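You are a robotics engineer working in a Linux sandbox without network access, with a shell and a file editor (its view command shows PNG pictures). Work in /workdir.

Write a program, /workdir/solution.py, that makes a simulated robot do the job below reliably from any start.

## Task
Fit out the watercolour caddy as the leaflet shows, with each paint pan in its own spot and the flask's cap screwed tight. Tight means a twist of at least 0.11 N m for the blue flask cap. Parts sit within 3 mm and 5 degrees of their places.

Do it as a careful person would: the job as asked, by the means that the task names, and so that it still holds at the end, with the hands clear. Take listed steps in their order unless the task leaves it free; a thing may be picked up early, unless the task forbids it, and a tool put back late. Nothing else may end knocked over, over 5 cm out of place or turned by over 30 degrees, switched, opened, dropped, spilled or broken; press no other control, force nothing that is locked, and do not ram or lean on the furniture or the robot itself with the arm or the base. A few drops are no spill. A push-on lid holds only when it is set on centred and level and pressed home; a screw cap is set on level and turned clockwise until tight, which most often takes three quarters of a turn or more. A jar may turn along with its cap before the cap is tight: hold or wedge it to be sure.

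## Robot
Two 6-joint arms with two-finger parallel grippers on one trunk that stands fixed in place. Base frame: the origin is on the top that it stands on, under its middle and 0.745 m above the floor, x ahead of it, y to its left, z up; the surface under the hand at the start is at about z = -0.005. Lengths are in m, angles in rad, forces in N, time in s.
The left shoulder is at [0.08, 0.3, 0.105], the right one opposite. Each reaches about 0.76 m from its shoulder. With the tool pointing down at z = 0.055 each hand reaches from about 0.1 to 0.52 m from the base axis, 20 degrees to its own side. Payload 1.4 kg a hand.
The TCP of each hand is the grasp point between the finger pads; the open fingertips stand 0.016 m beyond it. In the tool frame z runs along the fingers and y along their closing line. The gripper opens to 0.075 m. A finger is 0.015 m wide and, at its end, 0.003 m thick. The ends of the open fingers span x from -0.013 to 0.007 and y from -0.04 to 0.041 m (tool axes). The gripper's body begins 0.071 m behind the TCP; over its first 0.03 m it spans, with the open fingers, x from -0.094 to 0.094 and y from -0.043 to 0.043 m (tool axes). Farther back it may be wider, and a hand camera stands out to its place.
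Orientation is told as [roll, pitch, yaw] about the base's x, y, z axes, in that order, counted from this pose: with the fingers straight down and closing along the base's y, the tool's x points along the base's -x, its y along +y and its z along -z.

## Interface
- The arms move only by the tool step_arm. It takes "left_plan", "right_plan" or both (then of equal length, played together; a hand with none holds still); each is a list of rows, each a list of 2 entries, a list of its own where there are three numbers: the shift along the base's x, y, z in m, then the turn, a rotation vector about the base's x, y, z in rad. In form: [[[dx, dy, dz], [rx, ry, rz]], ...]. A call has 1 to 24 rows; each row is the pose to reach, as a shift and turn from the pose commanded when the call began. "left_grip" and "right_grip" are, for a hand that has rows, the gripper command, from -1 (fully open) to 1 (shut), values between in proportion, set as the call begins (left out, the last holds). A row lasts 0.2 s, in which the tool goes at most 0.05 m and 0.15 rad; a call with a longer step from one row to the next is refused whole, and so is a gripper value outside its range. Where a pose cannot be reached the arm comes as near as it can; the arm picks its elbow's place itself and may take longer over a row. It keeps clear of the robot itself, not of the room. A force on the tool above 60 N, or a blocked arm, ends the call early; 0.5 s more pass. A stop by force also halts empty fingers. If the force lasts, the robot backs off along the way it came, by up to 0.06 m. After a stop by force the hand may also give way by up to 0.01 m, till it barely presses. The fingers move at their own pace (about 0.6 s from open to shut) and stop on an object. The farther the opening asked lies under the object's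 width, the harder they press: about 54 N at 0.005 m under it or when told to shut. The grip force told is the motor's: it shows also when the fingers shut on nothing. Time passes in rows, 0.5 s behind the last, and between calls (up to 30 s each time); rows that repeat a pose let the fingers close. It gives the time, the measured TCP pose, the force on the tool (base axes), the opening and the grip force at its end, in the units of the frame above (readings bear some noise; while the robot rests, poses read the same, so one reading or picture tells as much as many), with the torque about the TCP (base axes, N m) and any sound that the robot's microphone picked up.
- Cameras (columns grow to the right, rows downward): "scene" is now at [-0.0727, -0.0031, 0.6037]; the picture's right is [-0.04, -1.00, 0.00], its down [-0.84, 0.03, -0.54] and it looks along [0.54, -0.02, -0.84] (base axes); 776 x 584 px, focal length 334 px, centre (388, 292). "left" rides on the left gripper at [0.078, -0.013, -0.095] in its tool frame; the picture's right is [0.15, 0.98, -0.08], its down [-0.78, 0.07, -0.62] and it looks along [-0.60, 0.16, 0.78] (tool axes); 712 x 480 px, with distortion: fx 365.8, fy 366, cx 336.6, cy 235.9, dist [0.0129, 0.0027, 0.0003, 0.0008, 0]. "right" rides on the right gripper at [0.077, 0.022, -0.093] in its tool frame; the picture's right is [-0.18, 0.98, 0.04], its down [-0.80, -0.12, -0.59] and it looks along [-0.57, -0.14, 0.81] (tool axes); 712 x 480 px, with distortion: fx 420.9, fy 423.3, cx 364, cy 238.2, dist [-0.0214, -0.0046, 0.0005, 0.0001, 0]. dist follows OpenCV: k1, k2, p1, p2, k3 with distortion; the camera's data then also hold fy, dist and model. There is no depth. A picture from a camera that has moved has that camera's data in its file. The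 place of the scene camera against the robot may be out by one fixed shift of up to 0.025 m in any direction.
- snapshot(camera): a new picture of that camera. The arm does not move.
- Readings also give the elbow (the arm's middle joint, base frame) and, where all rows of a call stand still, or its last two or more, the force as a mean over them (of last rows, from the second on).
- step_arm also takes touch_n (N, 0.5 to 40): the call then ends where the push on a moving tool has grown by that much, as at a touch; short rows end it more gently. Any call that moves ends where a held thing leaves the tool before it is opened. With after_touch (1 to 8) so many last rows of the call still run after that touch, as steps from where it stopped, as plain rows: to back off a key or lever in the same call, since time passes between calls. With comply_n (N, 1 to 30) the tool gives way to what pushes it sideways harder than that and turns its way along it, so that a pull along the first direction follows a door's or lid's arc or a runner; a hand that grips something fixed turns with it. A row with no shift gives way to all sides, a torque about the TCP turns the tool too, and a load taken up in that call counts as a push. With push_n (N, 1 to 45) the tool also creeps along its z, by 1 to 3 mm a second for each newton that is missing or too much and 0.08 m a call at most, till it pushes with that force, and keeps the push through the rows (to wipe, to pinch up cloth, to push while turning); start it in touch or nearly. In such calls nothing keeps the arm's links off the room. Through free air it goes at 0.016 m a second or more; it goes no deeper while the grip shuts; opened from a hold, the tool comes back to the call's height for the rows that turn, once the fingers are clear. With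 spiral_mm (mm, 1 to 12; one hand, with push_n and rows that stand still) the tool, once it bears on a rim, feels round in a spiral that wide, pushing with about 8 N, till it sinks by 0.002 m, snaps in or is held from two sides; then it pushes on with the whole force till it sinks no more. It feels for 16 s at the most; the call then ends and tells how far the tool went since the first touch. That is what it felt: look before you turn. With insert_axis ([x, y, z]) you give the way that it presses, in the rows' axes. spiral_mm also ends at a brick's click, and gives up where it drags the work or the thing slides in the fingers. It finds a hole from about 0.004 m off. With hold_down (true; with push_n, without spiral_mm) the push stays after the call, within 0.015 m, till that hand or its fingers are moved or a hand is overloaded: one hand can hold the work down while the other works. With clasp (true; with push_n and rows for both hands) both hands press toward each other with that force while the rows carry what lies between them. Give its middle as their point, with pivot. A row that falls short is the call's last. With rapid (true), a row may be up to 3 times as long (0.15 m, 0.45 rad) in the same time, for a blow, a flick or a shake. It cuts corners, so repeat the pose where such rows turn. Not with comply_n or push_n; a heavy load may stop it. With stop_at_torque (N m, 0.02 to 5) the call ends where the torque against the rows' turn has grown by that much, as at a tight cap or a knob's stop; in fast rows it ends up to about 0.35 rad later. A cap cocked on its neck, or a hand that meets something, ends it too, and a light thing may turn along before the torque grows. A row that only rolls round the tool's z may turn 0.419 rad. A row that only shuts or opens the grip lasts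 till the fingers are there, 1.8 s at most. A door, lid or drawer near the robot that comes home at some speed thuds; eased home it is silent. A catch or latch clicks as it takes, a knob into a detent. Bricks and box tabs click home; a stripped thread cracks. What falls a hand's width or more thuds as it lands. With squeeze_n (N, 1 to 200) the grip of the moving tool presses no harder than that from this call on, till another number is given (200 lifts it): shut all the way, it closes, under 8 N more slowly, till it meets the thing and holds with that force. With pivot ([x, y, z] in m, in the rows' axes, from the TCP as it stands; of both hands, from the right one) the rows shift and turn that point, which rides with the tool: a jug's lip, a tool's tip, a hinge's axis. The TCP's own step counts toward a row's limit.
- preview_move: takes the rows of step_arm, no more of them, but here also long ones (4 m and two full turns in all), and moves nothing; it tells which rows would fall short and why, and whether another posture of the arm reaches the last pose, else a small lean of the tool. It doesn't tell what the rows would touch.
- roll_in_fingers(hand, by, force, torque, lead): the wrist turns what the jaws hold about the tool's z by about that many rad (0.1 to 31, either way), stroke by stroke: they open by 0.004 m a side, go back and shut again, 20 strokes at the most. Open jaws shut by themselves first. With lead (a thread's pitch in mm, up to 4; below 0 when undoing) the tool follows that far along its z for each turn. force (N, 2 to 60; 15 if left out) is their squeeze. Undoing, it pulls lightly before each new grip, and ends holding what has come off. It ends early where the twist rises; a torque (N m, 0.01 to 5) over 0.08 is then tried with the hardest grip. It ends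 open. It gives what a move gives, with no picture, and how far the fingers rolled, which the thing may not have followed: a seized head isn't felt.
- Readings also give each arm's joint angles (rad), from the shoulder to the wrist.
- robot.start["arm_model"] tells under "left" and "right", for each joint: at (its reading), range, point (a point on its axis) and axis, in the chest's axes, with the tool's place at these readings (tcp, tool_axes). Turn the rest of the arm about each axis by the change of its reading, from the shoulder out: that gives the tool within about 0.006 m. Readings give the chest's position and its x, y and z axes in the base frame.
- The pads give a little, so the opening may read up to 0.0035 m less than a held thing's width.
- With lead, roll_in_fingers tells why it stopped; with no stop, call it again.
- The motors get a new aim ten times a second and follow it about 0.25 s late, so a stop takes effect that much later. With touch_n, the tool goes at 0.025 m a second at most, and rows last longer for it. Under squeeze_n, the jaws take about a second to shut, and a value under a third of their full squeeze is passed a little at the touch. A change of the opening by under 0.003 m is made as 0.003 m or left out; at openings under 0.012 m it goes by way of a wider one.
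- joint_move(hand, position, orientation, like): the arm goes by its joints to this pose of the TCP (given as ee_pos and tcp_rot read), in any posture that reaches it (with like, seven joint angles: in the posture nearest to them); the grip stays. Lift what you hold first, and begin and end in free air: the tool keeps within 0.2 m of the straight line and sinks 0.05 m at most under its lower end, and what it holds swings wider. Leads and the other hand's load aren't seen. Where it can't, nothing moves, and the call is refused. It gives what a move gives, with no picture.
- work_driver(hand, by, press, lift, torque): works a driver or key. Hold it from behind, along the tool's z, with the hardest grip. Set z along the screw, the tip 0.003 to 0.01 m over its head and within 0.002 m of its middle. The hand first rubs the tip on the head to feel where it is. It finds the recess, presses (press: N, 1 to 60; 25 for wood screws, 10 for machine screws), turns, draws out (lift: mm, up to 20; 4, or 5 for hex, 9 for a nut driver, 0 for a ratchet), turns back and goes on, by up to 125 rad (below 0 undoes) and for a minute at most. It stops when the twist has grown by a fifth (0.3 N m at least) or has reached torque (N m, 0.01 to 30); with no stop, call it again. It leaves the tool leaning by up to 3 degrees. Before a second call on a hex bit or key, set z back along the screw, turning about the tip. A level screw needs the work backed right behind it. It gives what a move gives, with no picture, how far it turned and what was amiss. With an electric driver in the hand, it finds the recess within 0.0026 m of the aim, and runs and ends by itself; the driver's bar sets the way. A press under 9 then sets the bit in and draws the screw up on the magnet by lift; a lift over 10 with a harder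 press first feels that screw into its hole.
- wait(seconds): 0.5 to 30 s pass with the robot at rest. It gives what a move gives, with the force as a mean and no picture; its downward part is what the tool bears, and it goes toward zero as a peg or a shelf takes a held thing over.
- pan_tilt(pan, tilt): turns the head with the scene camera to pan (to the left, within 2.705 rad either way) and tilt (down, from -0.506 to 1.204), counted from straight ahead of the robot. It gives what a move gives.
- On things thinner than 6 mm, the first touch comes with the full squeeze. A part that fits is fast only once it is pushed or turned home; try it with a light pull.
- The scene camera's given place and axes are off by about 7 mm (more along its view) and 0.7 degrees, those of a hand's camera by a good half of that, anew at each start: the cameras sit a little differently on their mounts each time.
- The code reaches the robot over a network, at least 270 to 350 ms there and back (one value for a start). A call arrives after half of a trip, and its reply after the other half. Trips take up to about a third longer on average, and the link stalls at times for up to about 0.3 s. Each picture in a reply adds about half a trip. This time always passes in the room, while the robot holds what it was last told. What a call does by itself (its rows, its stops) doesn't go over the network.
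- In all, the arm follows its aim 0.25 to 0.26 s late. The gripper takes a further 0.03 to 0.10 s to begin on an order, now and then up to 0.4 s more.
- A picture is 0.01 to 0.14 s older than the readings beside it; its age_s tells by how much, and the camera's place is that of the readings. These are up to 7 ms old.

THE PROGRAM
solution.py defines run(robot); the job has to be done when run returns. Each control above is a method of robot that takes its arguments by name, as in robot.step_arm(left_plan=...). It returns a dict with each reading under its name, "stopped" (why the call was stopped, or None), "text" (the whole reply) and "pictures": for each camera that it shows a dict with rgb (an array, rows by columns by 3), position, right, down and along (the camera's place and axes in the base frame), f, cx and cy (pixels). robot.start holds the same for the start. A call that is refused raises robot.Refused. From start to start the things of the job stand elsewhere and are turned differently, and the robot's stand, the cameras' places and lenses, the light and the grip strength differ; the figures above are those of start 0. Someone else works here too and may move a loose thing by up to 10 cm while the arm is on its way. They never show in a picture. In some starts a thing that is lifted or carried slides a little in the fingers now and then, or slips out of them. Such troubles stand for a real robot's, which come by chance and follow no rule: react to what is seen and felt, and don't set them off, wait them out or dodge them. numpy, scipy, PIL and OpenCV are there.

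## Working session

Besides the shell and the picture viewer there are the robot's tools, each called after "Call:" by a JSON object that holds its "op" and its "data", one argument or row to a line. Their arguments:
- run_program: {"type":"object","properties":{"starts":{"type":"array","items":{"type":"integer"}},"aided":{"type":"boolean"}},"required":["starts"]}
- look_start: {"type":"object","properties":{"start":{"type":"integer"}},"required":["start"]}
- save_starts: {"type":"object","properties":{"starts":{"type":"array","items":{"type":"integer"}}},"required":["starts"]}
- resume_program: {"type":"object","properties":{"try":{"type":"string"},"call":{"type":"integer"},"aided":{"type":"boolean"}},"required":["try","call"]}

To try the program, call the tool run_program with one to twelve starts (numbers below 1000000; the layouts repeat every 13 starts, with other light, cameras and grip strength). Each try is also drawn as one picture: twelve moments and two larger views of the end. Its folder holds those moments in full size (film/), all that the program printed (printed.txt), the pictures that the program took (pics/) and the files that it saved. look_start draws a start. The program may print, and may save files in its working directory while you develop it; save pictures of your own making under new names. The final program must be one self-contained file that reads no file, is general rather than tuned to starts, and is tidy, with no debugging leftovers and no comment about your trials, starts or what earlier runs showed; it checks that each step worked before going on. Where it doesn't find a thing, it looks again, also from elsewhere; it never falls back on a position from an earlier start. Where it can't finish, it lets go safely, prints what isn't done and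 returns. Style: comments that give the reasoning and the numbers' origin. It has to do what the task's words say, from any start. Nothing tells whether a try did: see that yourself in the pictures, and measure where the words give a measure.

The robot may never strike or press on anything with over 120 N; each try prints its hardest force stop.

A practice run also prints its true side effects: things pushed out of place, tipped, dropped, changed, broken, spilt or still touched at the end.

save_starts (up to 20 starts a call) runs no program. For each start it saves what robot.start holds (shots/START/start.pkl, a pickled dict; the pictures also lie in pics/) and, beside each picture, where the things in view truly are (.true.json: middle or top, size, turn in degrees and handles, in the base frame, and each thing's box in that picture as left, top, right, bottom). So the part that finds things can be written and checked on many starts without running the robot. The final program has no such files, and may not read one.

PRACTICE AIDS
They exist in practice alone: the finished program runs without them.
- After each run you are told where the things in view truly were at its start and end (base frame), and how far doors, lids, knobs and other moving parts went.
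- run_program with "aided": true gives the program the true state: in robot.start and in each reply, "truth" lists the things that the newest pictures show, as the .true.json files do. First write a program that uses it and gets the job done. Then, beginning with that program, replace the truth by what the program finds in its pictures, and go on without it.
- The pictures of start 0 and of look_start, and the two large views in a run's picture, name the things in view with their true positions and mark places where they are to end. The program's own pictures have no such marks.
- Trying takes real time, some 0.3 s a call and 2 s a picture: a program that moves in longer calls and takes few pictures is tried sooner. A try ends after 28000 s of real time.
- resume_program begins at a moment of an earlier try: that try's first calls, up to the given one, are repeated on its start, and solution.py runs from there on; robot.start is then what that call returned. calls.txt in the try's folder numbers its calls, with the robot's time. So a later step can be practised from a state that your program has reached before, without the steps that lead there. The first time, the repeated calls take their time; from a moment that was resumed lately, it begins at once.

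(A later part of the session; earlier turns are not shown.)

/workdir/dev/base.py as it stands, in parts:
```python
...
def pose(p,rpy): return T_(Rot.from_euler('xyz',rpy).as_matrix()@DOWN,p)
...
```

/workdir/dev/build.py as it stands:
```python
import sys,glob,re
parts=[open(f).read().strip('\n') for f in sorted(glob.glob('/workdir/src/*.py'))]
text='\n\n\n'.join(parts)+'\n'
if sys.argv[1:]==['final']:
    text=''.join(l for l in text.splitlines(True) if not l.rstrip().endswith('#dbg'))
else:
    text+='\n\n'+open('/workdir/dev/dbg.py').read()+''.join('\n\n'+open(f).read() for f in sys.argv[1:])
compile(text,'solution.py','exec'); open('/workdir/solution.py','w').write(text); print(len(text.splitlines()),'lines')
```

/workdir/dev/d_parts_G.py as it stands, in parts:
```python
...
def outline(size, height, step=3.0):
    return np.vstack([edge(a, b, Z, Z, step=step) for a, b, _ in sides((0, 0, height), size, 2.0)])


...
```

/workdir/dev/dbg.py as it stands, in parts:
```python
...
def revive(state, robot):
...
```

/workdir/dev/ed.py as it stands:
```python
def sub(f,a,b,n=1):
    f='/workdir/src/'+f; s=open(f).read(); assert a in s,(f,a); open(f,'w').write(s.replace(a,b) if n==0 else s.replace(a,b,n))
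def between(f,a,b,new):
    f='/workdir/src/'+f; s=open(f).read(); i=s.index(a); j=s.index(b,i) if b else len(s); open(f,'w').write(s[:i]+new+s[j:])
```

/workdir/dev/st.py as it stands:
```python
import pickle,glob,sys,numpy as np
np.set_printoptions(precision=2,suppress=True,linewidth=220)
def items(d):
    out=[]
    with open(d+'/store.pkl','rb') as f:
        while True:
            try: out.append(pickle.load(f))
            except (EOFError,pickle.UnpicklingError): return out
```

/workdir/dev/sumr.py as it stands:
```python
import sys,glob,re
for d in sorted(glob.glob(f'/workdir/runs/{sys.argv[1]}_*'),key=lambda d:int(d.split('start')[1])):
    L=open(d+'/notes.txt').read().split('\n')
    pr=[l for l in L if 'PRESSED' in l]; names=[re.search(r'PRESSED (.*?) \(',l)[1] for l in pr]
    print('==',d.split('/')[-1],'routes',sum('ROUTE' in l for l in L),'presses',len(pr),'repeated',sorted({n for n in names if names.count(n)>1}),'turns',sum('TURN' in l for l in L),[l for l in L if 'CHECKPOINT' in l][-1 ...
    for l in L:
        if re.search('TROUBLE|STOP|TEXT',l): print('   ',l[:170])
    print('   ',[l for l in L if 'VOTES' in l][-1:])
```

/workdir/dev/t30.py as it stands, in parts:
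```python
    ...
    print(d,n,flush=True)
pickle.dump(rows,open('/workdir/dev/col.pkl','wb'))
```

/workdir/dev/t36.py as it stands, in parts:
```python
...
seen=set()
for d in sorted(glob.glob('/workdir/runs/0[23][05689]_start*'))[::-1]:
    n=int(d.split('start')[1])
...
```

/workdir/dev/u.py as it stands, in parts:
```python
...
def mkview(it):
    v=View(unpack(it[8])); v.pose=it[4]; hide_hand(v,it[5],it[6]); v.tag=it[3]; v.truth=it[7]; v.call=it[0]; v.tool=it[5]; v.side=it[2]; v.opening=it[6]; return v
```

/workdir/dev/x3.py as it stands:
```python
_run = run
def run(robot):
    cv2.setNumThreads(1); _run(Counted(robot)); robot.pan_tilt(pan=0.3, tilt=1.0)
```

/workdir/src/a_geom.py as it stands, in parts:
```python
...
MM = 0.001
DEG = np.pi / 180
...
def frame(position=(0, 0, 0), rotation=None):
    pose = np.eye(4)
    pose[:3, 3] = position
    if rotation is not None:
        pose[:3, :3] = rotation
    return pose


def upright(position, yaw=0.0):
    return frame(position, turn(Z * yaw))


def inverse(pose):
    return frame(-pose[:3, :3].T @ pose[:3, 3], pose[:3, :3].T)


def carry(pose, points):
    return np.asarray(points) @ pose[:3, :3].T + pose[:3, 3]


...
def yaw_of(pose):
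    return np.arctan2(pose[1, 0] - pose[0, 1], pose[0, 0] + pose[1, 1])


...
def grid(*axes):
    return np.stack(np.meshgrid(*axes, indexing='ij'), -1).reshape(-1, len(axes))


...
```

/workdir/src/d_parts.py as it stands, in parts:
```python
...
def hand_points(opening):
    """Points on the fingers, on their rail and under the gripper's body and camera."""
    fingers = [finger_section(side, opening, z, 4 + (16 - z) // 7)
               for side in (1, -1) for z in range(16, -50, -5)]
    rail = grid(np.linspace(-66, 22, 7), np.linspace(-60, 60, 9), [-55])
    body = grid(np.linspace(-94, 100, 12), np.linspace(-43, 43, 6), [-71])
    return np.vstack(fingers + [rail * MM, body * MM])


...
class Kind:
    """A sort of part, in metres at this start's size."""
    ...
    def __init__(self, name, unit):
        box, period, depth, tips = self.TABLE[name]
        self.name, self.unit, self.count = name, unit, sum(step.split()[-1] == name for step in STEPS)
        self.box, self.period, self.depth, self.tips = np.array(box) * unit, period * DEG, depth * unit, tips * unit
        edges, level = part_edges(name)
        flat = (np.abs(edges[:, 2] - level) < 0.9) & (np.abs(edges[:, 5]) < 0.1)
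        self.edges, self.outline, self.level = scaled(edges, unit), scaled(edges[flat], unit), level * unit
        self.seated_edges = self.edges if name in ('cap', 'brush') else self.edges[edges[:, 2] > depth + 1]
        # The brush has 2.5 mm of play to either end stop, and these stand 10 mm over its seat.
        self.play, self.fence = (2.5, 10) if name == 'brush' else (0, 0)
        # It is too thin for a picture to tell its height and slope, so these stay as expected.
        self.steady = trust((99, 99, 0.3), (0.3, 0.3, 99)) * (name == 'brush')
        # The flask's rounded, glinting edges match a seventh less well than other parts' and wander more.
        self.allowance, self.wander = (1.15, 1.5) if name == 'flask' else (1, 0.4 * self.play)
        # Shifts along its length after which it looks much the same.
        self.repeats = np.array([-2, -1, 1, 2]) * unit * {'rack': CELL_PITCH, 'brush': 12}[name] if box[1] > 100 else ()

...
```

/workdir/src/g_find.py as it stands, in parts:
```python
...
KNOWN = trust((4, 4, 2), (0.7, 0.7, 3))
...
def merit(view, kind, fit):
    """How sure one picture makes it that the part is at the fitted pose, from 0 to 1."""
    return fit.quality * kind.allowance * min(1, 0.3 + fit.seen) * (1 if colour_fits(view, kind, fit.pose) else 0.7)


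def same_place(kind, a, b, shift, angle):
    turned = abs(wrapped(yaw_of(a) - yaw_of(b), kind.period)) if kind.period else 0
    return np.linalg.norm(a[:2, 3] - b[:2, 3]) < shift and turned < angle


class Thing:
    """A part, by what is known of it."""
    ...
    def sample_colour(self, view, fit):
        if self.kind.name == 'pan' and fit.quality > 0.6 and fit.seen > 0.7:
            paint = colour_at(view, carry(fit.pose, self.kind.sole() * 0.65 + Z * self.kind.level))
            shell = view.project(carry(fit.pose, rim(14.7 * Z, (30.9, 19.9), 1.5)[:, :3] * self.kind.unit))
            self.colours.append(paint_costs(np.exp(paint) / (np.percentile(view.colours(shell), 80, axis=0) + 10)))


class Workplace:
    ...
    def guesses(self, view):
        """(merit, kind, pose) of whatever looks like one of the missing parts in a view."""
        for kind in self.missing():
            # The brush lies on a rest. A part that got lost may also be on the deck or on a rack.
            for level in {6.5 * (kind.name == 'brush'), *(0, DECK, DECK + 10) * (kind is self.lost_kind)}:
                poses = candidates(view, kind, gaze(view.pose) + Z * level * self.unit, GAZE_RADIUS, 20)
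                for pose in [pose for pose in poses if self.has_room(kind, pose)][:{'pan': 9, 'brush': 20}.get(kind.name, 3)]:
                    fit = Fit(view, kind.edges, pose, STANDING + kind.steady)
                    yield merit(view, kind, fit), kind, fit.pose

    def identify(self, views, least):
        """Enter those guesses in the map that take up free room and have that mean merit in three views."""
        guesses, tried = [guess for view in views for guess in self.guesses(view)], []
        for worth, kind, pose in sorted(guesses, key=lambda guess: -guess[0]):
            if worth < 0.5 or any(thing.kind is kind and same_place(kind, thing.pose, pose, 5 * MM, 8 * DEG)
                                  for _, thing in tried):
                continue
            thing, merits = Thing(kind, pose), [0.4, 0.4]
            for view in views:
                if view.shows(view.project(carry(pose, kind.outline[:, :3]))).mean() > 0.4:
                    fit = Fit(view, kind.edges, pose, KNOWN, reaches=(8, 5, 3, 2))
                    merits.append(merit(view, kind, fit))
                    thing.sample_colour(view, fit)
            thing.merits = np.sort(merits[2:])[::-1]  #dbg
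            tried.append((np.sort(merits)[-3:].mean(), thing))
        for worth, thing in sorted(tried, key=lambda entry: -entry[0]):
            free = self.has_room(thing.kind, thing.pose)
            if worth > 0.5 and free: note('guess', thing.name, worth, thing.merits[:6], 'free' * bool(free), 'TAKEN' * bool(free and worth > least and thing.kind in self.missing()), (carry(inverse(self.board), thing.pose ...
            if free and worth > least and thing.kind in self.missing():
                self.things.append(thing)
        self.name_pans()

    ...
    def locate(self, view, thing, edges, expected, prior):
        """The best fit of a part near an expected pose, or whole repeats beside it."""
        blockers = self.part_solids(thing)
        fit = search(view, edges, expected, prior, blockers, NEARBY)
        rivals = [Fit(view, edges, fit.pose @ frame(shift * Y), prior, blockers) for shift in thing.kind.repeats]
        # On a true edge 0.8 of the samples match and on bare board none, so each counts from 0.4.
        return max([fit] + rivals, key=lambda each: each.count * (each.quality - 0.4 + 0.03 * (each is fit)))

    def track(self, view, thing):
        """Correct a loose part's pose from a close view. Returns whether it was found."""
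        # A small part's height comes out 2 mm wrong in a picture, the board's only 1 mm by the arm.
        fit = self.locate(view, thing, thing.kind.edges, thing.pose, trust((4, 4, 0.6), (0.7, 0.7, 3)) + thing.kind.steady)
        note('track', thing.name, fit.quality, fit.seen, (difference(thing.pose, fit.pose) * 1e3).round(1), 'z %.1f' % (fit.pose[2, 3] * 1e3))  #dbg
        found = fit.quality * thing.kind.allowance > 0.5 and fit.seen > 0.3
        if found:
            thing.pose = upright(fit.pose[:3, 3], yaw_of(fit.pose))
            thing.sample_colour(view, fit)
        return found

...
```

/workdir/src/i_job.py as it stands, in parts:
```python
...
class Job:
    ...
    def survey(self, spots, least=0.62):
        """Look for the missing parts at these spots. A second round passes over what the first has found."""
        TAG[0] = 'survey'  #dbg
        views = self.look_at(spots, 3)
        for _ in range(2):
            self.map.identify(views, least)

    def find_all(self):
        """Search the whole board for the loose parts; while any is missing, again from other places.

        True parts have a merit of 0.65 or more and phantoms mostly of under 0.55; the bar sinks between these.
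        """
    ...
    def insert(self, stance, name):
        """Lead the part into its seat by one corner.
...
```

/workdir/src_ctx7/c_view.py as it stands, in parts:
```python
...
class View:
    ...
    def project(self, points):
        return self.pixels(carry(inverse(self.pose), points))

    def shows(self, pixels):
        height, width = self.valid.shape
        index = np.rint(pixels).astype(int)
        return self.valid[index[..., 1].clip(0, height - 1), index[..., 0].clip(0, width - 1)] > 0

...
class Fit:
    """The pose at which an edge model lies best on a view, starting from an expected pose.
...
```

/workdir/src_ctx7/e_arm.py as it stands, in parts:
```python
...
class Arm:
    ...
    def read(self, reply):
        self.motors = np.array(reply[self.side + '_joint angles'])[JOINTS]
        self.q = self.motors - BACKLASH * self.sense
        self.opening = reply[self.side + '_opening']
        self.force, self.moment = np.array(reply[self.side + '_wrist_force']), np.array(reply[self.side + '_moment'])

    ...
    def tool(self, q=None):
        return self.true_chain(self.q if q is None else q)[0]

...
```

```bash
cd /workdir; cp -r src src_ctx8; cat > /tmp/e.py <<'EOF'
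import sys; sys.path.insert(0,'/workdir/dev')
from ed import *
sub('d_parts.py',"    rail = grid(np.linspace(-66, 22, 7), np.linspace(-60, 60, 9), [-55])\n",
"    rail = grid(np.linspace(-66, 22, 7), np.linspace(-60, 60, 9), [-55])\n    carriage = grid((-96, -86, -76), np.linspace(-60, 60, 13), [-49])\n")
sub('d_parts.py',"return np.vstack(fingers + [rail * MM, body * MM])","return np.vstack(fingers + [rail * MM, carriage * MM, body * MM])")
sub('d_parts.py','"""Points on the fingers, on their rail and under','"""Points on the fingers, on their rail and rear carriage, and under')
sub('d_parts.py',"self.repeats = np.array([-2, -1, 1, 2]) * unit","self.repeats = np.arange(-2, 3) * unit")
sub('g_find.py','"""(merit, kind, pose) of whatever','"""(merit, kind, pose, height of its support) of whatever')
sub('g_find.py',"yield merit(view, kind, fit), kind, fit.pose\n","yield merit(view, kind, fit), kind, fit.pose, pose[2, 3]\n")
between('g_find.py',"        for worth, kind, pose in sorted(guesses","        for worth, thing in sorted(tried",
'''        for worth, kind, pose, height in sorted(guesses, key=lambda guess: -guess[0]):
            if worth < 0.5 or any(thing.kind is kind and same_place(kind, thing.pose, pose, 5 * MM, 8 * DEG)
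                                  for _, thing, _ in tried):
                continue
            thing, sightings = Thing(kind, pose), [(0.4, *pose[:2, 3])] * 2
            for view in views:
                if view.shows(view.project(carry(pose, kind.outline[:, :3]))).mean() > 0.4:
                    fit = Fit(view, kind.edges, pose, KNOWN, reaches=(8, 5, 3, 2))
                    sightings.append((merit(view, kind, fit), *fit.pose[:2, 3]))
                    thing.sample_colour(view, fit)
            thing.merits = np.sort([each[0] for each in sightings[2:]])[::-1]  #dbg
            worth, x, y = np.mean(sorted(sightings)[-3:], 0)
            tried.append((worth, thing, upright((x, y, height), yaw_of(pose))))
''')
sub('g_find.py',"        for worth, thing in sorted(tried, key=lambda entry: -entry[0]):\n","        for worth, thing, thing.pose in sorted(tried, key=lambda entry: -entry[0]):\n")
EOF
cat dev/ed.py
```

```text
def sub(f,a,b,n=1):
    f='/workdir/src/'+f; s=open(f).read(); assert a in s,(f,a); open(f,'w').write(s.replace(a,b) if n==0 else s.replace(a,b,n))
def between(f,a,b,new):
    f='/workdir/src/'+f; s=open(f).read(); i=s.index(a); j=s.index(b,i) if b else len(s); open(f,'w').write(s[:i]+new+s[j:])
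```

```bash
cd /workdir; cat > /tmp/e.py <<'EOF'
import sys; sys.path.insert(0,'/workdir/dev')
from ed import *
sub('d_parts.py',"    rail = grid(np.linspace(-66, 22, 7), np.linspace(-60, 60, 9), [-55])\n",
"    rail = grid(np.linspace(-66, 22, 7), np.linspace(-60, 60, 9), [-55])\n    carriage = grid((-96, -86, -76), np.linspace(-60, 60, 13), [-49])\n")
sub('d_parts.py',"return np.vstack(fingers + [rail * MM, body * MM])","return np.vstack(fingers + [rail * MM, carriage * MM, body * MM])")
sub('d_parts.py','"""Points on the fingers, on their rail and under','"""Points on the fingers, on their rail and rear carriage, and under')
sub('d_parts.py',"self.repeats = np.array([-2, -1, 1, 2]) * unit","self.repeats = np.arange(-2, 3) * unit")
sub('g_find.py','"""(merit, kind, pose) of whatever','"""(merit, kind, pose, height of its support) of whatever')
sub('g_find.py',"yield merit(view, kind, fit), kind, fit.pose\n","yield merit(view, kind, fit), kind, fit.pose, pose[2, 3]\n")
between('g_find.py',"        for worth, kind, pose in sorted(guesses","        for worth, thing in sorted(tried",
'''        for worth, kind, pose, height in sorted(guesses, key=lambda guess: -guess[0]):
            if worth < 0.5 or any(thing.kind is kind and same_place(kind, thing.pose, pose, 5 * MM, 8 * DEG)
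                                  for _, thing in tried):
                continue
            thing, sightings = Thing(kind, pose), [(0.4, *pose[:2, 3])] * 2
            for view in views:
                if view.shows(view.project(carry(pose, kind.outline[:, :3]))).mean() > 0.4:
                    fit = Fit(view, kind.edges, pose, KNOWN, reaches=(8, 5, 3, 2))
                    sightings.append((merit(view, kind, fit), *fit.pose[:2, 3]))
                    thing.sample_colour(view, fit)
            thing.merits = np.sort([each[0] for each in sightings[2:]])[::-1]  #dbg
            best = np.array(sorted(sightings)[-3:])
            thing.pose = upright((*np.median(best[:, 1:], 0), height), yaw_of(pose))
            tried.append((best[:, 0].mean(), thing))
''')
between('g_find.py',"        rivals = [Fit(view, edges, fit.pose @ frame(shift * Y)","    def track(self",
'''        for _ in range(2):
            rivals = [Fit(view, edges, fit.pose @ frame(shift * Y), prior, blockers) for shift in thing.kind.repeats]
            # On a true edge 0.8 of the samples match and on bare board none, so each counts from 0.4.
            fit = max([fit] + rivals, key=lambda each: each.count * (each.quality - 0.4 + 0.03 * (each is fit)))
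        return fit

''')
EOF
python3 /tmp/e.py; cat > dev/t46.py <<'EOF'
from u import *
import u
u.note=lambda *a:None
# re-run identify on survey views, then track each take view of racks/brush; compare to truth
for d in sys.argv[1:]:
    d='/workdir/runs/'+d; its=items(d); ck=[it for it in its if it[1]=='check' and it[2]=='survey'][0]
    job=revive(ck[3],None); m=job.map; m.kinds={n:Kind(n,m.unit) for n in Kind.TABLE}
    old=m.things; m.things=[]
    vs=[mkview(it) for it in its if it[1]=='view' and it[3]=='survey' and it[0]<=ck[0]][:34]
    m.identify(vs,.62)
    c=[t for t in job.truth0 if 'caddy' in t['name']][0]; z0=c['foot_top_z'][0]; W=m.board@inverse(upright((*c['centre'][:2],z0),np.radians(c['yaw']+90)))
    T={}
    for v in vs:
        for t in v.truth or []: T[t['name']]=carry(W,(*t['centre'][:2],z0))
    P=np.array(list(T.values()))
    err=lambda ts:np.array([np.linalg.norm((P-t.pose[:3,3])[:,:2],axis=1).min()*1e3 for t in ts])
    print(d[-2:],'old',err(old).round(0),'\n   new',err(m.things).round(0))
    for it in its:
        if it[1]=='view' and it[3] in('take rack','take brush'):
            v=mkview(it); ts=[t for t in m.things if t.kind.name==it[3][5:]]
            if not ts: continue
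            t=copy(min(ts,key=lambda t:np.linalg.norm((t.pose-v.tool)[:3,3])))
            P=np.array([carry(W,(*x['centre'][:2],z0)) for x in v.truth])
            a=err([t]); ok=m.track(v,t); print(it[0],it[3],a.round(1),ok,err([t]).round(1),'z %.1f'%(t.pose[2,3]*1e3))
EOF
cd dev; timeout 550 python3 t46.py 031_start97 030_start84 029_start83 2>&1 | head -50
```

```text
97 old [13.  8.  6. 62.  2.  2.  3.  4.  4.  5.  4.  5.  2.  2.  2.  4.  5.  4.  4.  6.] 
   new [ 7.  7.  3. 62.  5.  1.  2.  4.  4.  4.  2.  2.  3.  4.  3.  4.  6.  4.  5.]
201 take rack [5.3] True [1.5] z 1.0
224 take rack [2.8] False [2.8] z 0.0
241 take rack [2.8] False [2.8] z 0.0
340 take rack [2.8] False [2.8] z 0.0
436 take rack [2.8] True [48.5] z -1.9
541 take rack [2.8] False [2.8] z 0.0
84 old [  2.   4.   3.   6.   6. 146.   3.   3.   5.   3.   4.   6.   3.   2.   4.   4.   4.   3.   7.   3.] 
   new [  3.   9.   5.   7. 146.   7.   3.   2.   2.   4.   3.   7.   4.   6.   3.   4.   4.   5.   3.   5.]
125 take rack [2.] True [1.8] z 1.3
150 take rack [2.6] False [2.6] z 0.0
165 take rack [62.3] False [62.3] z 0.0
981 take brush [2.8] False [2.8] z 6.1
1020 take brush [129.3] False [129.3] z 6.1
1128 take brush [252.6] False [252.6] z 6.1
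1142 take brush [252.6] False [252.6] z 6.1
1183 take brush [120.3] False [120.3] z 6.1
83 old [  5.   5.   4.   4.   2.   1.   3.   4.   5.   4.   3.   6. 145.   4.   1.   2.   1.   1.   6.   4.] 
   new [  4.   4.   5.   4.   1.   5.   3.   1.   5.   4.   2. 146.   6.   1.   2.   1.   1.   2.   4.   4.]
121 take rack [1.6] False [1.6] z -0.0
140 take rack [3.4] True [2.2] z -0.1
162 take rack [1.2] True [3.4] z 0.6
178 take rack [87.5] False [87.5] z 0.0
816 take brush [127.] False [127.] z 6.6
```

```bash
cd /workdir/dev; sed -i 's/0\[23\]\[05689\]_start/0[23][015689]_start/' t36.py; timeout 570 python3 t36.py 2>&1 | cut -c1-600 | head -20
```

```text
031_start97 7 >near r 1.1/0.7 g6.0; >flask r 0.5/0.6 g6.0; >cap r 0.4/0.6 g6.0; stroke 30 (0, 0, 0); >eraser r 0.4/0.6 g6.0; >dish r 0.3/0.6 g6.0; >cup r 0.8/0.6 g6.0
029_start83 5 >near r 0.5/0.7 g6.0; >purple r 0.4/0.6 g6.0; >blue r 0.5/0.6 g6.0; >teal r 0.4/0.6 g6.0; >brown r 0.4/0.6 g6.0; stroke 30 (0, 0, 0); >dish r 0.3/0.6 g6.0
029_start82 7 >near r 0.6/0.6 g6.0; >red r 0.4/0.7 g6.0; >purple r 0.6/0.7 g6.0; >blue r 0.5/0.7 g6.0; >beige r 0.5/0.7 g6.0; >brown r 0.4/0.6 g6.0; >flask r 0.5/0.6 g6.0; >cap r 0.4/0.6 g6.0; stroke 30 (0, 0, 0); >eraser r 0.5/0.7 g6.0; >dish r 0.4/0.6 g6.0
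029_start81 7 >near r 3.2/1.2 g3.0; >yellow r 0.6/0.6 g6.0; >orange r 0.6/0.6 g6.0; >red l 1.3/1.2 g6.0; >pink r 0.4/0.6 g6.0; >flask r 0.5/0.6 g6.0; >cap r 0.4/0.6 g6.0; stroke 30 (0, 0, 0); >eraser r 0.4/0.6 g6.0; >dish r 0.4/0.6 g6.0
029_start80 6 >near r 0.5/0.7 g6.0; >blue r 0.3/0.6 g6.0; >teal r 0.5/0.6 g6.0; >beige r 0.4/0.6 g6.0; >black r 0.4/0.6 g6.0; stroke 30 (0, 0.25, 0); >eraser r 0.4/0.6 g6.0; >dish r 1.0/1.2 g6.0
029_start78 6 >near r 0.6/0.6 g6.0; >pink r 0.4/0.7 g6.0; >purple r 0.5/0.7 g6.0; >green r 0.4/0.6 g6.0; >grey r 0.4/0.6 g6.0; >black r 0.4/0.7 g6.0; stroke 27 (0, 0.25, 0); >dish r 1.0/0.6 g6.0
029_start74 7 >near r 0.6/0.7 g6.0; >pink r 0.8/0.7 g6.0; >purple r 0.6/0.7 g6.0; >beige r 0.4/0.7 g6.0; >grey r 0.5/0.7 g6.0; >black r 0.4/0.7 g6.0; >flask r 0.5/0.6 g6.0; >cap r 0.4/0.6 g6.0; stroke 30 (0, 0.25, 0); >eraser r 0.4/0.6 g6.0; >dish r 0.4/0.7 g6.0
028_start72 6 >near r 0.5/0.6 g6.0; >yellow r 0.5/0.7 g6.0; >purple r 0.4/0.6 g6.0; >teal r 0.4/0.6 g6.0; >beige r 0.4/0.6 g6.0; >brown r 0.4/0.6 g6.0; stroke 30 (0, 0, 0); >dish r 0.3/0.6 g6.0
026_start77 5 >near r 0.5/0.6 g6.0; >orange r 0.4/0.6 g6.0; >pink r 0.5/0.6 g6.0; green l 2.1/0.8 g6.0; >beige r 0.4/0.6 g6.0; >brown r 0.5/0.6 g6.0; grey l 2.3/0.8 g6.0; stroke 30 (0, 0, 0); >dish r 0.4/0.7 g6.0
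026_start76 5 >near r 0.4/0.6 g6.0; >orange r 0.8/0.7 g6.0; >purple r 0.4/0.6 g6.0; >teal r 0.5/0.7 g6.0; >beige r 0.4/0.6 g6.0; >grey r 0.3/0.6 g6.0; stroke 30 (0, 0.25, 0); >dish r 1.1/1.2 g6.0
026_start75 8 >near r 0.9/0.7 g6.0; >blue r 0.5/0.7 g6.0; >green r 0.5/0.7 g6.0; >beige r 0.5/0.6 g6.0; >brown r 0.4/0.7 g6.0; >flask r 0.5/0.6 g6.0; >cap r 0.4/0.6 g6.0; stroke 30 (0, 0.25, 0); >eraser r 0.4/0.7 g6.0; >dish r 0.4/0.6 g6.0
026_start73 6 >near r 0.9/0.6 g4.5; >orange r 0.4/0.6 g6.0; >blue r 0.4/0.6 g6.0; >teal r 0.4/0.6 g6.0; >beige r 0.4/0.6 g6.0; >grey r 0.4/0.6 g6.0; stroke 30 (0, 0, 0); >dish r 1.2/1.2 g6.0
```

```bash
cd /workdir/dev; python3 - <<'EOF'
s=open('t46.py').read()
s=s.replace("t=copy(min(ts,key=lambda t:np.linalg.norm((t.pose-v.tool)[:3,3])))","t=min(ts,key=lambda t:np.linalg.norm((t.pose-v.tool)[:3,3])); keep=t.pose")
s=s.replace("'z %.1f'%(t.pose[2,3]*1e3))","'z %.1f'%(t.pose[2,3]*1e3)); t.pose=keep")
open('t46.py','w').write(s)
EOF
timeout 550 python3 t46.py 031_start97 030_start84 029_start83 2>&1 | grep take | head -50
```

```text
201 take rack [5.3] True [1.5] z 1.0
224 take rack [2.8] True [4.5] z -3.5
241 take rack [2.8] True [4.3] z -3.0
340 take rack [2.8] True [5.3] z -1.6
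436 take rack [2.8] True [0.5] z -2.7
541 take rack [2.8] True [0.5] z -2.4
125 take rack [2.] True [1.8] z 1.3
150 take rack [2.6] True [5.3] z -1.7
165 take rack [62.3] False [62.3] z 0.0
981 take brush [2.8] True [6.3] z 6.3
1020 take brush [129.3] False [129.3] z 6.1
1128 take brush [252.6] False [252.6] z 6.1
1142 take brush [252.6] False [252.6] z 6.1
1183 take brush [120.3] True [155.7] z 6.0
121 take rack [1.6] True [1.6] z -0.5
140 take rack [3.4] True [2.1] z -0.4
162 take rack [1.2] True [0.7] z -0.3
178 take rack [87.5] False [87.5] z 0.0
816 take brush [127.] True [129.3] z 6.8
```

```bash
cd /workdir/dev; ls ../runs | grep -E "start(6|19|32|45|58|71|84|97)$"; timeout 500 python3 t44.py 030_start84 031_start97 029_start83 029_start82 029_start81 029_start74 2>&1 | cut -c1-400 | head -20; grep -h " held pan" ../runs/030_start84/notes.txt | cut -c1-100 | head -40
```

```text
005_start19
006_start32
007_start32
009_start45
014_start58
025_start71
030_start84
031_start97
84 6 size 0.935/0.932 L [2 3 3 4 1 1 3 3 0 2 1 3 1 5 3] R [-3  0] map z [-1.4 -0.   3. ]
97 6 size 0.930/0.932 L [1] R [-4 -3 -3 -4] map z [-1.4  0.   3. ]
83 5 size 1.013/1.014 L [-1  0  3  3  2  1  2 -1  0  2 -1  1 -1  2] R [0 1 0 0 0] map z [-1.8  0.   0.5]
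82 4 size 0.932/0.932 L [ 2  4 -2 -2  0  4  3  0  2  4  4  4] R [-3 -2 -1 -2 -2 -1  3  1] map z [-1.6 -0.3  0.6]
81 3 size 0.998/0.996 L [ 1  2  1  3 -2  1  1  4 -2  0 -2  0  0  4] R [-3 -4 -2  3  1] map z [-3.  -0.5  0.8]
74 9 size 0.944/0.946 L [ 0  3  1  3  2  4 -1  1 -1  0 -2  3 -4  1  3] R [-3 -1 -2 -1 -1  1  0] map z [-1.9 -0.1  1.7]
```

```bash
cd /workdir; python3 dev/build.py dev/x3.py
```

```text
1876 lines
```

Call:
{"op": "run_program", "data": {
  "starts": [110],
  "aided": true
}}

```text
start 110: the program ran to its end; ended at 2269 s after 1049 calls; force stops 0; side effects: none; picture: runs/032_start110/film.png
truly, at the start (base frame, m): walnut watercolour caddy middle [0.259, 0.251, 0.018], turned -77.0 degrees; black pan rack middle [0.405, 0.296, 0.01], turned 106.0 degrees; black pan rack middle [0.464, -0.057, 0.01], turned 97.0 degrees; yellow paint pan middle [0.407, -0.039, 0.01], turned 66.0 degrees; orange paint pan middle [0.154, 0.487, 0.01], turned -72.0 degrees; red paint pan middle [0.253, 0.436, 0.01], turned 131.0 degrees; pink paint pan middle [0.369, -0.081, 0.01], turned 78.0 degrees; purple paint pan middle [0.301, -0.024, 0.01], turned 50.0 degrees; blue paint pan middle [0.284, 0.485, 0.01], turned 174.0 degrees; teal paint pan middle [0.389, 0.004, 0.01], turned -78.0 degrees; green paint pan middle [0.188, 0.44, 0.01], turned -153.0 degrees; beige paint pan middle [0.359, -0.034, 0.01], turned -5.0 degrees; brown paint pan middle [0.312, -0.072, 0.01], turned -75.0 degrees; grey paint pan middle [0.221, 0.474, 0.01], turned 16.0 degrees; black paint pan middle [0.306, 0.435, 0.01], turned -172.0 degrees; square water flask middle [0.431, -0.158, 0.032], turned 16.0 degrees
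truly, at the end (base frame, m): walnut watercolour caddy middle [0.26, 0.251, 0.018], turned -77.0 degrees; black pan rack middle [0.316, 0.307, 0.023], turned -77.0 degrees; black pan rack middle [0.265, 0.296, 0.023], turned -77.0 degrees; yellow paint pan middle [0.303, 0.367, 0.032], turned -77.0 degrees; orange paint pan middle [0.309, 0.343, 0.032], turned 103.0 degrees; red paint pan middle [0.314, 0.32, 0.032], turned -77.0 degrees; pink paint pan middle [0.319, 0.296, 0.032], turned 103.0 degrees; purple paint pan middle [0.325, 0.272, 0.032], turned -77.0 degrees; blue paint pan middle [0.33, 0.248, 0.032], turned 103.0 degrees; teal paint pan middle [0.252, 0.355, 0.032], turned -77.0 degrees; green paint pan middle [0.257, 0.331, 0.032], turned 103.0 degrees; beige paint pan middle [0.262, 0.308, 0.032], turned -77.0 degrees; brown paint pan middle [0.267, 0.284, 0.032], turned -77.0 degrees; grey paint pan middle [0.273, 0.26, 0.032], turned -77.0 degrees; black paint pan middle [0.278, 0.237, 0.032], turned 103.0 degrees; square water flask middle [0.339, 0.178, 0.039], turned -79.0 degrees
While fitting the cap: the right arm was stopped: stopped in row 13 (right hand): the held thing left the tool; the commanded pose is now the measured one.
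The cap is tight at 0.22 N m.
While fitting the dish: the dish is not where it was.
While fitting the dish: the right arm was stopped: stopped in row 6 (right hand): the held thing left the tool; the commanded pose is now the measured one.
The caddy is fitted out.
```

```bash
cd /workdir; python3 dev/sumr.py 032 2>&1 | cut -c1-400 | head -40
```

```text
== 032_start110 routes 28 presses 20 repeated [] turns 30 ['[1023] CHECKPOINT brush cpu 212 t 2210']
    [651] TEXT heard: thud
    [651] TEXT stopped in row 13 (right hand): the held thing left the tool; the commanded pose is now the measured one
    [651] STOP right stopped in row 13 (right hand): the held thing left the tool; the commanded pose is now the measured one
    [651] TROUBLE the right arm was stopped: stopped in row 13 (right hand): the held thing left the tool; the commanded pose is now the measured one
    [798] TROUBLE the dish is not where it was
    [825] TEXT stopped in row 6 (right hand): the held thing left the tool; the commanded pose is now the measured one
    [825] STOP right stopped in row 6 (right hand): the held thing left the tool; the commanded pose is now the measured one
    [825] TROUBLE the right arm was stopped: stopped in row 6 (right hand): the held thing left the tool; the commanded pose is now the measured one
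    ['[1043] VOTES [ 6. 10.  9.  7.  8.  7.  9.  9.  8.  7.  8.  7.  9.  6.  8.  9.  4.]']
```

View /workdir/runs/032_start110/film.png

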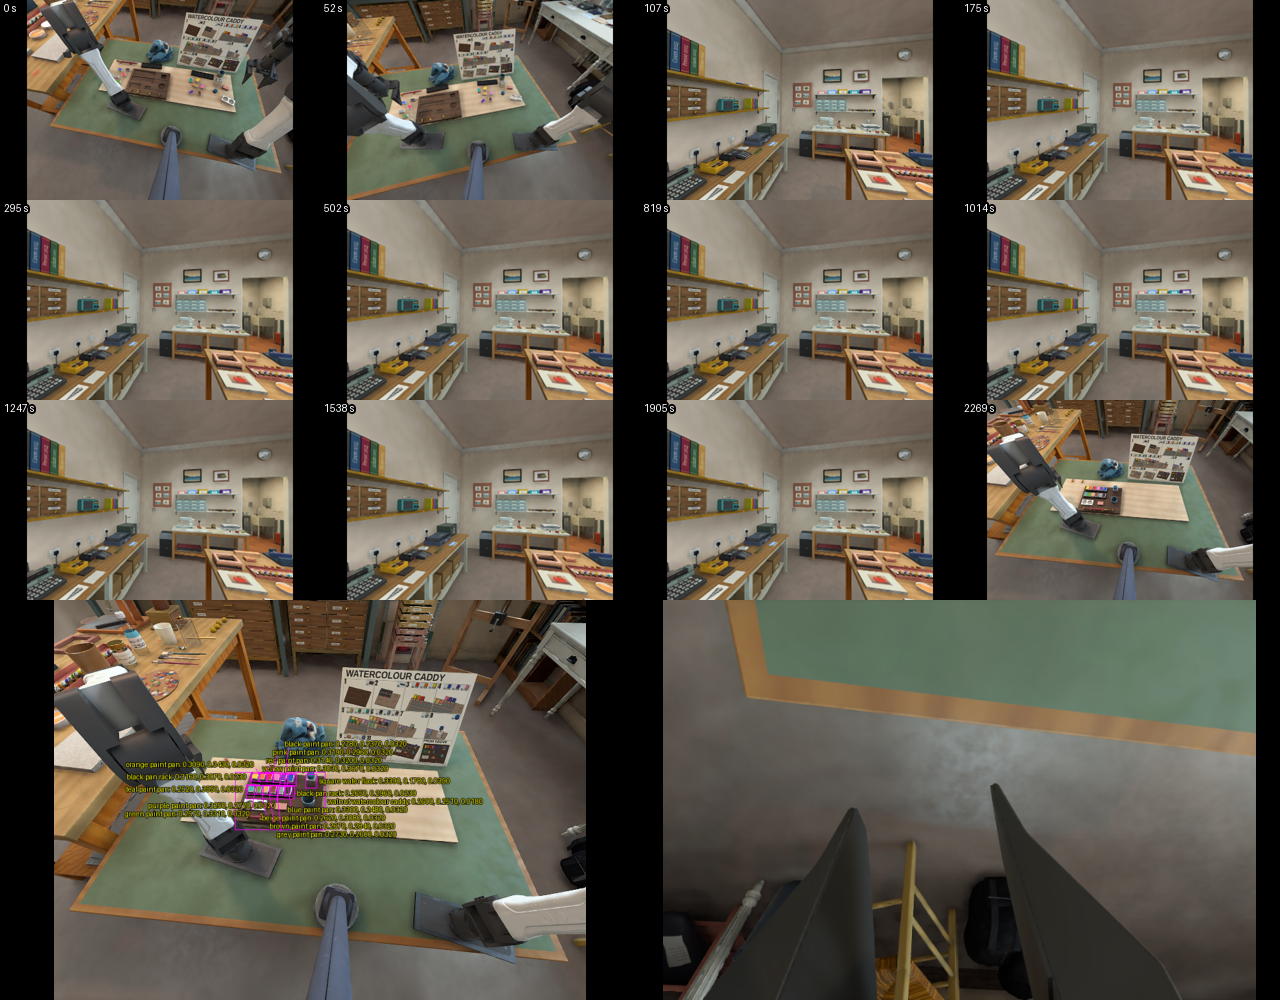

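```bash
cd /workdir; awk -F'[][]' '$2>=640 && $2<=690' runs/032_start110/notes.txt | cut -c1-190 | grep -v guess | head -70; grep -E "^ *(65[0-2])[ .:]" runs/032_start110/calls.txt | cut -c1-1500
```

```text
[640] grip left w 74.9 [-0.1  0.3 -0.4] [-0.02 -0.03  0.01]
[641] caddy 0.926 104 [  0.4   0.1  -1.  -12.9  -2.6   2.5]
[641] SEATED flask 0.755 1.0 off 1.075 [-0.5  0.9  0.6  4.6  5.3 11.7] ('TRUE', array([-1.3,  0.3, -0.5]), 0)
[641] CHECKPOINT flask cpu 142 t 1363
[641] ROUTE cap right False 0.369 0.571 (0, 0, 0)
[643] play left 28 True [ 2.5 -0.5  3.3  0.4  1.4 -1. ] [-0.2 -0.9 -0.5 -2.1  2.8 -3.6] [0.5 0.  0.3] w 74.9
[645] play right 34 True [-2.7 -3.2 -4.3  4.2 -8.2  0.1] [ 0.1  0.6  1.7  8.7  1.4 -2.8] [-0.6  0.2  0.2] w 74.9
[646] track cap 0.861 1.0 [-2.  -1.   0.2  9.3 -0.1 -1.1] z 0.2
[646] COLOUR cap None
[647] play right 5 True [-0.1 -2.2 -0.9  1.6 -0.8 -0.1] [-0.   0.1  0.9  1.4 -0.9  0. ] [ 1.3  1.9 -0.5] w 36.7
[648] play right 6 False [-3.1 -3.9  3.9 -1.6 -0.8 -0.2] [-0.1 -1.1  0.3  1.5 -1.  -2.9] [-1.  -1.  -0.1] w 36.7
[650] grip right w 23.4 [0.2 0.2 1. ] [ 0.01 -0.02  0.01]
[650] stray cap [-1.3 -0.   0.2 -0.   3.5 -0. ] gap 0.006 cost 0.369 dw -0.9
[651] TEXT heard: thud
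[651] TEXT stopped in row 13 (right hand): the held thing left the tool; the commanded pose is now the measured one
[651] STOP right stopped in row 13 (right hand): the held thing left the tool; the commanded pose is now the measured one
[651] TROUBLE the right arm was stopped: stopped in row 13 (right hand): the held thing left the tool; the commanded pose is now the measured one
[651] CHECKPOINT trouble cpu 144 t 1391
[653] grip right w 0.0 [1.  0.7 0.9] [0.02 0.   0.01]
[655] grip right w 6.0 [ 0.  -0.3  0.8] [0.01 0.02 0.  ]
[656] play right 7 True [-4.   2.9  3.9 -1.4  0.  -1. ] [ 0.9 -1.3 -1.9 -4.8  2.3 -3. ] [-0.3  1.  -0.4] w 6.0
[657] play right 23 True [-0.2  4.1 -0.8  1.7 -2.4 -0.2] [-0.4  0.1 -1.  -2.6  4.9  0.1] [ 0.6 -0.1 -0.1] w 74.9
[659] play right 15 True [  2.5   8.7 -11.6   4.    3.9   1.9] [ 1.1  1.8  0.6 -2.6 -2.3 -0.2] [ 0.3 -0.1  0. ] w 74.9
[661] play right 22 True [ 4.5  5.6 -5.2  1.9  4.   6. ] [ 1.  -0.5  0.  -0.3  4.7 -1.4] [ 0.   1.  -0.7] w 74.9
[662] play left 22 True [ 0.2  4.  -4.1  6.1  0.7  0.1] [-0.2  0.3 -0.   4.6  3.7 -0.3] [ 1.1  0.7 -0.1] w 74.9
[664] play left 11 True [-2.   7.1 -1.1  1.6  1.1 -2.3] [ 0.8  0.6 -2.1  6.8  3.5 -0.3] [-1.  -1.2 -1.1] w 74.9
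[667] play left 26 True [ 4.7  3.3  7.9 -8.   1.2  1.8] [-1.  -1.1 -3.1  3.6  1.6 -2.9] [-1.4  1.9 -1.1] w 74.9
[668] ROUTE cap left True 0.363 0.795 (0, 0, 0)
[669] play left 13 True [-1.5 -2.3  6.1 -7.4 -2.4 -1.1] [ 0.1  0.  -0.8 -4.1  1.   0.4] [ 0.2  0.8 -0.4] w 74.9
[670] track cap 0.525 1.0 [-0.  -1.5  0.7 -4.5  5.8  0.9] z 0.7
[670] COLOUR cap None
[671] play left 5 True [-2.1 -2.7  1.6 -0.5 -2.4 -1.6] [ 0.2  0.3  0.4 -2.3  1.7  0.5] [ 0.1  0.1 -0.6] w 51.0
[672] play left 6 False [-0.1  3.6 -3.8  0.6  1.6 -1.6] [ 0.6 -0.7 -0.2  0.9 -1.4 -1.5] [ 0.2 -0.5  0.8] w 35.9
[674] grip left w 23.1 [-0.2  1.5  2.5] [-0.03 -0.02 -0.01]
[674] stray cap [-0.4 -0.  -0.2 -0.  -2.6 -0. ] gap 0.006 cost 0.36 dw -1.2
[675] play left 15 True [ 0.  -7.2  3.3  0.7 -2.  -6.2] [-0.8  0.1  1.  -3.4 -1.6 -6.2] [ 0.4 -0.8  0. ] w 23.1
[676] held cap 0.905 0.556 [-0.4  0.3 -1.5 -2.6 23.8 -0. ]
[676] caddy 0.769 337 [-0.4  0.8  0.9 -6.9  6.  -5.8]
[677] play left 5 True [ 1.5  1.2 -1.5 -0.3  3.4 -1.6] [ 0.6 -0.2  0.2  2.5 -2.4 -3.1] [-1.1 -0.2 -0.8] w 23.1
[678] held cap 0.877 0.556 [ 0.6 -0.  -0.8 -1.2  4.9  0. ]
[678] caddy 0.761 305 [-0.1  0.3  0.8 -4.7  5.9 -1.7]
[678] STAGE cap left (0, 0, 0) (0, 0) look [ 1.4  0.3 18.9] ('TRUE', array([ 1.1,  1.8, 19.5]), 2) [-1.1 -0.2 -0.8]
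[679] play left 10 False [ 0.2 -2.7  3.4 -2.7  1.4 -0.2] [-0.1  0.3 -0.1  0.2 -2.4 -0.4] [-0.2  0.6 -0.3] w 23.1
[679] STAGE cap left (0, 0, 0) (0, 0) drag [0.1 0.4 5.7]  [-0.2  0.6 -0.3]
[680] play left 16 False [  1.6  -8.3 -21.   22.3   1.3   8.9] [ 0.4 -0.5  7.5 -2.3 -6.3  7.3] [ 0.  -0.7  3.8] w 23.1
[680] STAGE cap left (0, 0, 0) (0, 0) press [ 0.4 -0.6  2.9]  [ 0.  -0.7  3.8]
[680] PRESSED cap (0, 0) [0.3 0.7 3.  6.6 1.3 7.3] [ 0.  -0.7  3.8]
[682] grip left w 32.2 [-0.2  0.7  0. ] [0.   0.01 0.03]
[683] play left 8 True [-2.   2.   2.4 -3.9 -0.  -0. ] [ 0.6  0.3 -1.1  0.2  0.4  2. ] [ 0.2 -0.1  0.5] w 32.2
[683] STROKE left (0, 0, 0) 30
[685] play left 30 True [  7.6   7.6 -12.7   6.6   4.9   0.2] [ 1.  -1.8  0.8  5.1 -0.1 -7.4] [-0.8 -0.8 -1. ] w 74.9
[686] caddy 0.749 1058 [  0.   -2.1   1.1 -10.6  -7.9  -2.9]
[687] play left 6 True [ 3.7  3.2 -5.2  9.4  3.5  3.2] [-1.  -0.3  0.4  5.6  5.9 -0.5] [-1.   0.8  0. ] w 41.9
[689] grip left w 23.9 [ 0.3  1.  -0.5] [ 0.    0.   -0.01]
[690] play left 11 False [ -2.1  -2.  -11.2  14.7   1.4   5.1] [0.  0.7 3.4 1.9 0.9 7.2] [ 0.5 -0.6  1.3] w 23.9
[690] TURN 14 [0.01 0.02 0.03]
650 1387.6 s step_arm
651 1391.0 s step_arm
652 1392.0 s step_arm
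```

```bash
cd /workdir/dev; cat last.py; cat > t47.py <<'EOF'
from u import *
its=items('/workdir/runs/032_start110')
ims=[]
for it in its:
    if it[1]=='check' and it[2]=='trouble' and it[0]==651:
        job=revive(it[3],None); print('tool',job.arms[1].tool()[:3,3].round(3))
    if it[1]=='view' and 646<=it[0]<=678:
        c=[t for t in it[7] if 'cap' in t['name']]
        print(it[0],it[2],[(t['centre'],t.get('foot_top_z'),t.get('tilt')) for t in c])
print(c)
EOF
python3 t47.py | cut -c1-400| head -20
```

```text
import cv2,glob,numpy as np,sys
from u import *
d='/workdir/runs/'+sys.argv[1]; calls=[int(a) for a in sys.argv[2:]]
ims=[label(cv2.resize(cv2.imdecode(it[8]['rgb'],1)[:,:,::-1],None,fx=.75,fy=.75,interpolation=cv2.INTER_AREA),f'{it[0]} {it[3]}') for it in items(d) if it[1]=='view' and (it[0] in calls if len(calls)!=2 else calls[0]<=it[0]<=calls[1])]
sheet(ims,3 if len(ims)>4 else 2)
646 right [([0.368, -0.16, 0.01], [0.002, 0.018], 0)]
tool [0.24 0.   0.07]
658 right [([0.241, -0.009, 0.01], [0.002, 0.018], 0)]
660 right [([0.241, -0.009, 0.01], [0.002, 0.018], 0)]
663 left [([0.241, -0.009, 0.01], [0.002, 0.018], 0)]
665 left [([0.241, -0.009, 0.01], [0.002, 0.018], 0)]
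668 left [([0.241, -0.009, 0.01], [0.002, 0.018], 0)]
670 left [([0.241, -0.009, 0.01], [0.002, 0.018], 0)]
676 left [([0.34, 0.178, 0.097], [0.088, 0.105], 1)]
678 left [([0.341, 0.18, 0.085], [0.077, 0.094], 2)]
[{'name': 'blue flask cap', 'centre': [0.341, 0.18, 0.085], 'size': [0.024, 0.024, 0.016], 'yaw': -54.0, 'tilt': 2, 'foot_top_z': [0.077, 0.094]}]
```

```bash
cd /workdir; cat src/b_edges.py; sed -n 1,62p src/c_view.py; python3 dev/build.py final; grep -nE "note\(|TAG|stage\(|checkpoint|store\(|JOB|truth|dbg|open\(" solution.py | head; python3 -m pyflakes solution.py 2>&1 | head; awk 'length>125' solution.py | wc -l; awk 'length>120' solution.py | wc -l
```

```text
# ---------------------------------------------------------------- edge models
# A model is a table of samples along a thing's edges. Columns: point, tangent, the normals of
# the two faces that meet there, the direction of the darker side (zero if it may be either), and
# a flag for rounded surfaces, whose samples show only where they lie on the outline.

NOWHERE = np.zeros(3)


def edge(a, b, face1, face2, dark=NOWHERE, rounded=False, step=3.0):
    a, b = np.array(a, float), np.array(b, float)
    length = np.linalg.norm(b - a)
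    count = max(1, round(length / step))
    points = a + (np.arange(count)[:, None] + 0.5) / count * (b - a)
    return np.c_[points, np.tile(np.r_[(b - a) / length, face1, face2, dark, rounded], (count, 1))]


def sides(centre, size, inset=0.0):
    """The four sides of a level rectangle: start, end and outward normal."""
    for out, along in ((X, Y), (-X, Y), (Y, X), (-Y, X)):
        middle = np.array(centre, float) + out * np.r_[size, 0] / 2
        half = along * (np.r_[size, 0] / 2 - inset)
        yield middle - half, middle + half, out


def rim(centre, size, step=3.0):
    """Rim of a rectangular hollow, or of a dark patch: it is darker inside than outside."""
    return np.vstack([edge(a, b, Z, Z, -out, step=step) for a, b, out in sides(centre, size, 1.0)])


def block(size, height, step=3.0, rounded=False):
    edges = []
    for a, b, out in sides((0, 0, 0), size, 1.0):
        edges += [edge(a + Z * height, b + Z * height, Z, out, rounded=rounded, step=step),
                  edge(a, b, out, out, step=step)]
    for sx in (-1, 1):
        for sy in (-1, 1):
            foot = np.array([sx * size[0] / 2, sy * size[1] / 2, 0])
            edges.append(edge(foot + Z, foot + Z * (height - 1), X * sx, Y * sy, step=step))
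    return np.vstack(edges)


def ring(centre, radius, kind, count=32):
    """A level circle: the 'top' or 'foot' edge of a cylinder, or the rim of a 'hollow'."""
    angles = (np.arange(count) + 0.5) * 2 * np.pi / count
    out = np.c_[np.cos(angles), np.sin(angles), np.zeros(count)]
    up = np.tile(Z, (count, 1))
    faces = {'top': (up, out, 0 * out), 'foot': (out, out, 0 * out), 'hollow': (up, up, -out)}[kind]
    return np.c_[(out * radius + centre, np.cross(Z, out)) + faces + (np.zeros(count),)]


def mantle(profile, centre=NOWHERE, first=0.0, span=2 * np.pi, step=3.0):
    """A surface turned about the vertical, from (height, radius) pairs, in facets of 10 degrees."""
    facet = 10 * DEG
    out = lambda angle: np.array([np.cos(angle), np.sin(angle), 0])
    edges = []
    for (z0, r0), (z1, r1) in zip(profile, profile[1:]):
        slope = Z * (r0 - r1) / (z1 - z0)
        for angle in np.arange(first + facet / 2, first + span, facet):
            edges.append(edge(centre + out(angle) * r0 + Z * z0, centre + out(angle) * r1 + Z * z1,
                              out(angle - facet / 2) + slope, out(angle + facet / 2) + slope,
                              rounded=True, step=step))
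    return np.vstack(edges)


def moved(edges, pose):
    result = edges.copy()
    result[:, :15] = (edges[:, :15].reshape(-1, 3) @ pose[:3, :3].T).reshape(-1, 15)
    result[:, :3] += pose[:3, 3]
    return result


def scaled(edges, factor):
    return np.c_[edges[:, :3] * factor, edges[:, 3:]]
# ---------------------------------------------------------------- pictures

def orientation_field(image, valid, blur):
    """Edge direction as a doubled angle, of length near 1 on any clear edge, whatever its contrast.

    Clutter of mixed directions averages out in it. 0.03 per pixel in log colour is about three
    times the cameras' grain.
    """
    log = np.log(cv2.GaussianBlur(image, (0, 0), 0.7) + 25)
    gx, gy = cv2.Sobel(log, -1, 1, 0, scale=0.125), cv2.Sobel(log, -1, 0, 1, scale=0.125)
    xx, yy, xy = (cv2.transform(product, np.ones((1, 3))) for product in (gx * gx, gy * gy, gx * gy))
    weight = valid / (xx + yy + np.float32(0.03 ** 2))
    return cv2.GaussianBlur(cv2.merge([(xx - yy) * weight, 2 * xy * weight]), (0, 0), blur)


def doubled(normals):
    return np.stack([normals[..., 0] ** 2 - normals[..., 1] ** 2, 2 * normals[..., 0] * normals[..., 1]], -1)


class View:
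    """One picture. `pose` is the camera's place in the world, as well as it is known."""

    def __init__(self, picture):
        self.image = cv2.GaussianBlur(np.asarray(picture['rgb'], np.float32), (0, 0), 0.6)
        self.focal = np.array([picture['f'], picture.get('fy', picture['f'])], float)
        self.centre = np.array([picture['cx'], picture['cy']], float)
        self.dist = np.array(picture.get('dist', np.zeros(5)), float)
        self.pose = from_axes(picture['position'], [picture['right'], picture['down'], picture['along']])
        self.valid = np.zeros(self.image.shape[:2], np.uint8)
        self.valid[4:-4, 4:-4] = 1

    def pixels(self, points):
        """Pixels of points given in the camera's frame."""
        depth = np.maximum(points[..., 2], 1e-3)
        x, y = np.clip(points[..., 0] / depth, -3, 3), np.clip(points[..., 1] / depth, -3, 3)
        k1, k2, p1, p2, k3 = self.dist
        r2 = np.minimum(x * x + y * y, 2.0)
        gain = 1 + r2 * (k1 + r2 * (k2 + r2 * k3))
        return np.stack([x * gain + 2 * p1 * x * y + p2 * (r2 + 2 * x * x),
                         y * gain + p1 * (r2 + 2 * y * y) + 2 * p2 * x * y], -1) * self.focal + self.centre

    def project(self, points):
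        return self.pixels(carry(inverse(self.pose), points))

    def shows(self, pixels):
        height, width = self.valid.shape
        index = np.rint(pixels).astype(int)
        return self.valid[index[..., 1].clip(0, height - 1), index[..., 0].clip(0, width - 1)] > 0

    def colours(self, pixels):
        grid = np.asarray(pixels, np.float32)
        found = cv2.remap(self.image, grid.reshape(-1, grid.shape[-2], 2), None, cv2.INTER_LINEAR,
                          borderMode=cv2.BORDER_REPLICATE)
        return found.reshape(grid.shape[:-1] + (3,))

    def hide(self, pixels, margin):
        """Leave the convex hull of these pixels out of all measuring."""
        hull = cv2.convexHull(np.rint(pixels).astype(np.int32))
        cv2.fillConvexPoly(self.valid, hull, 0)
        if margin:
            cv2.polylines(self.valid, [hull], True, 0, 2 * margin)

1744 lines
python3.13: No module named pyflakes
1
11
```

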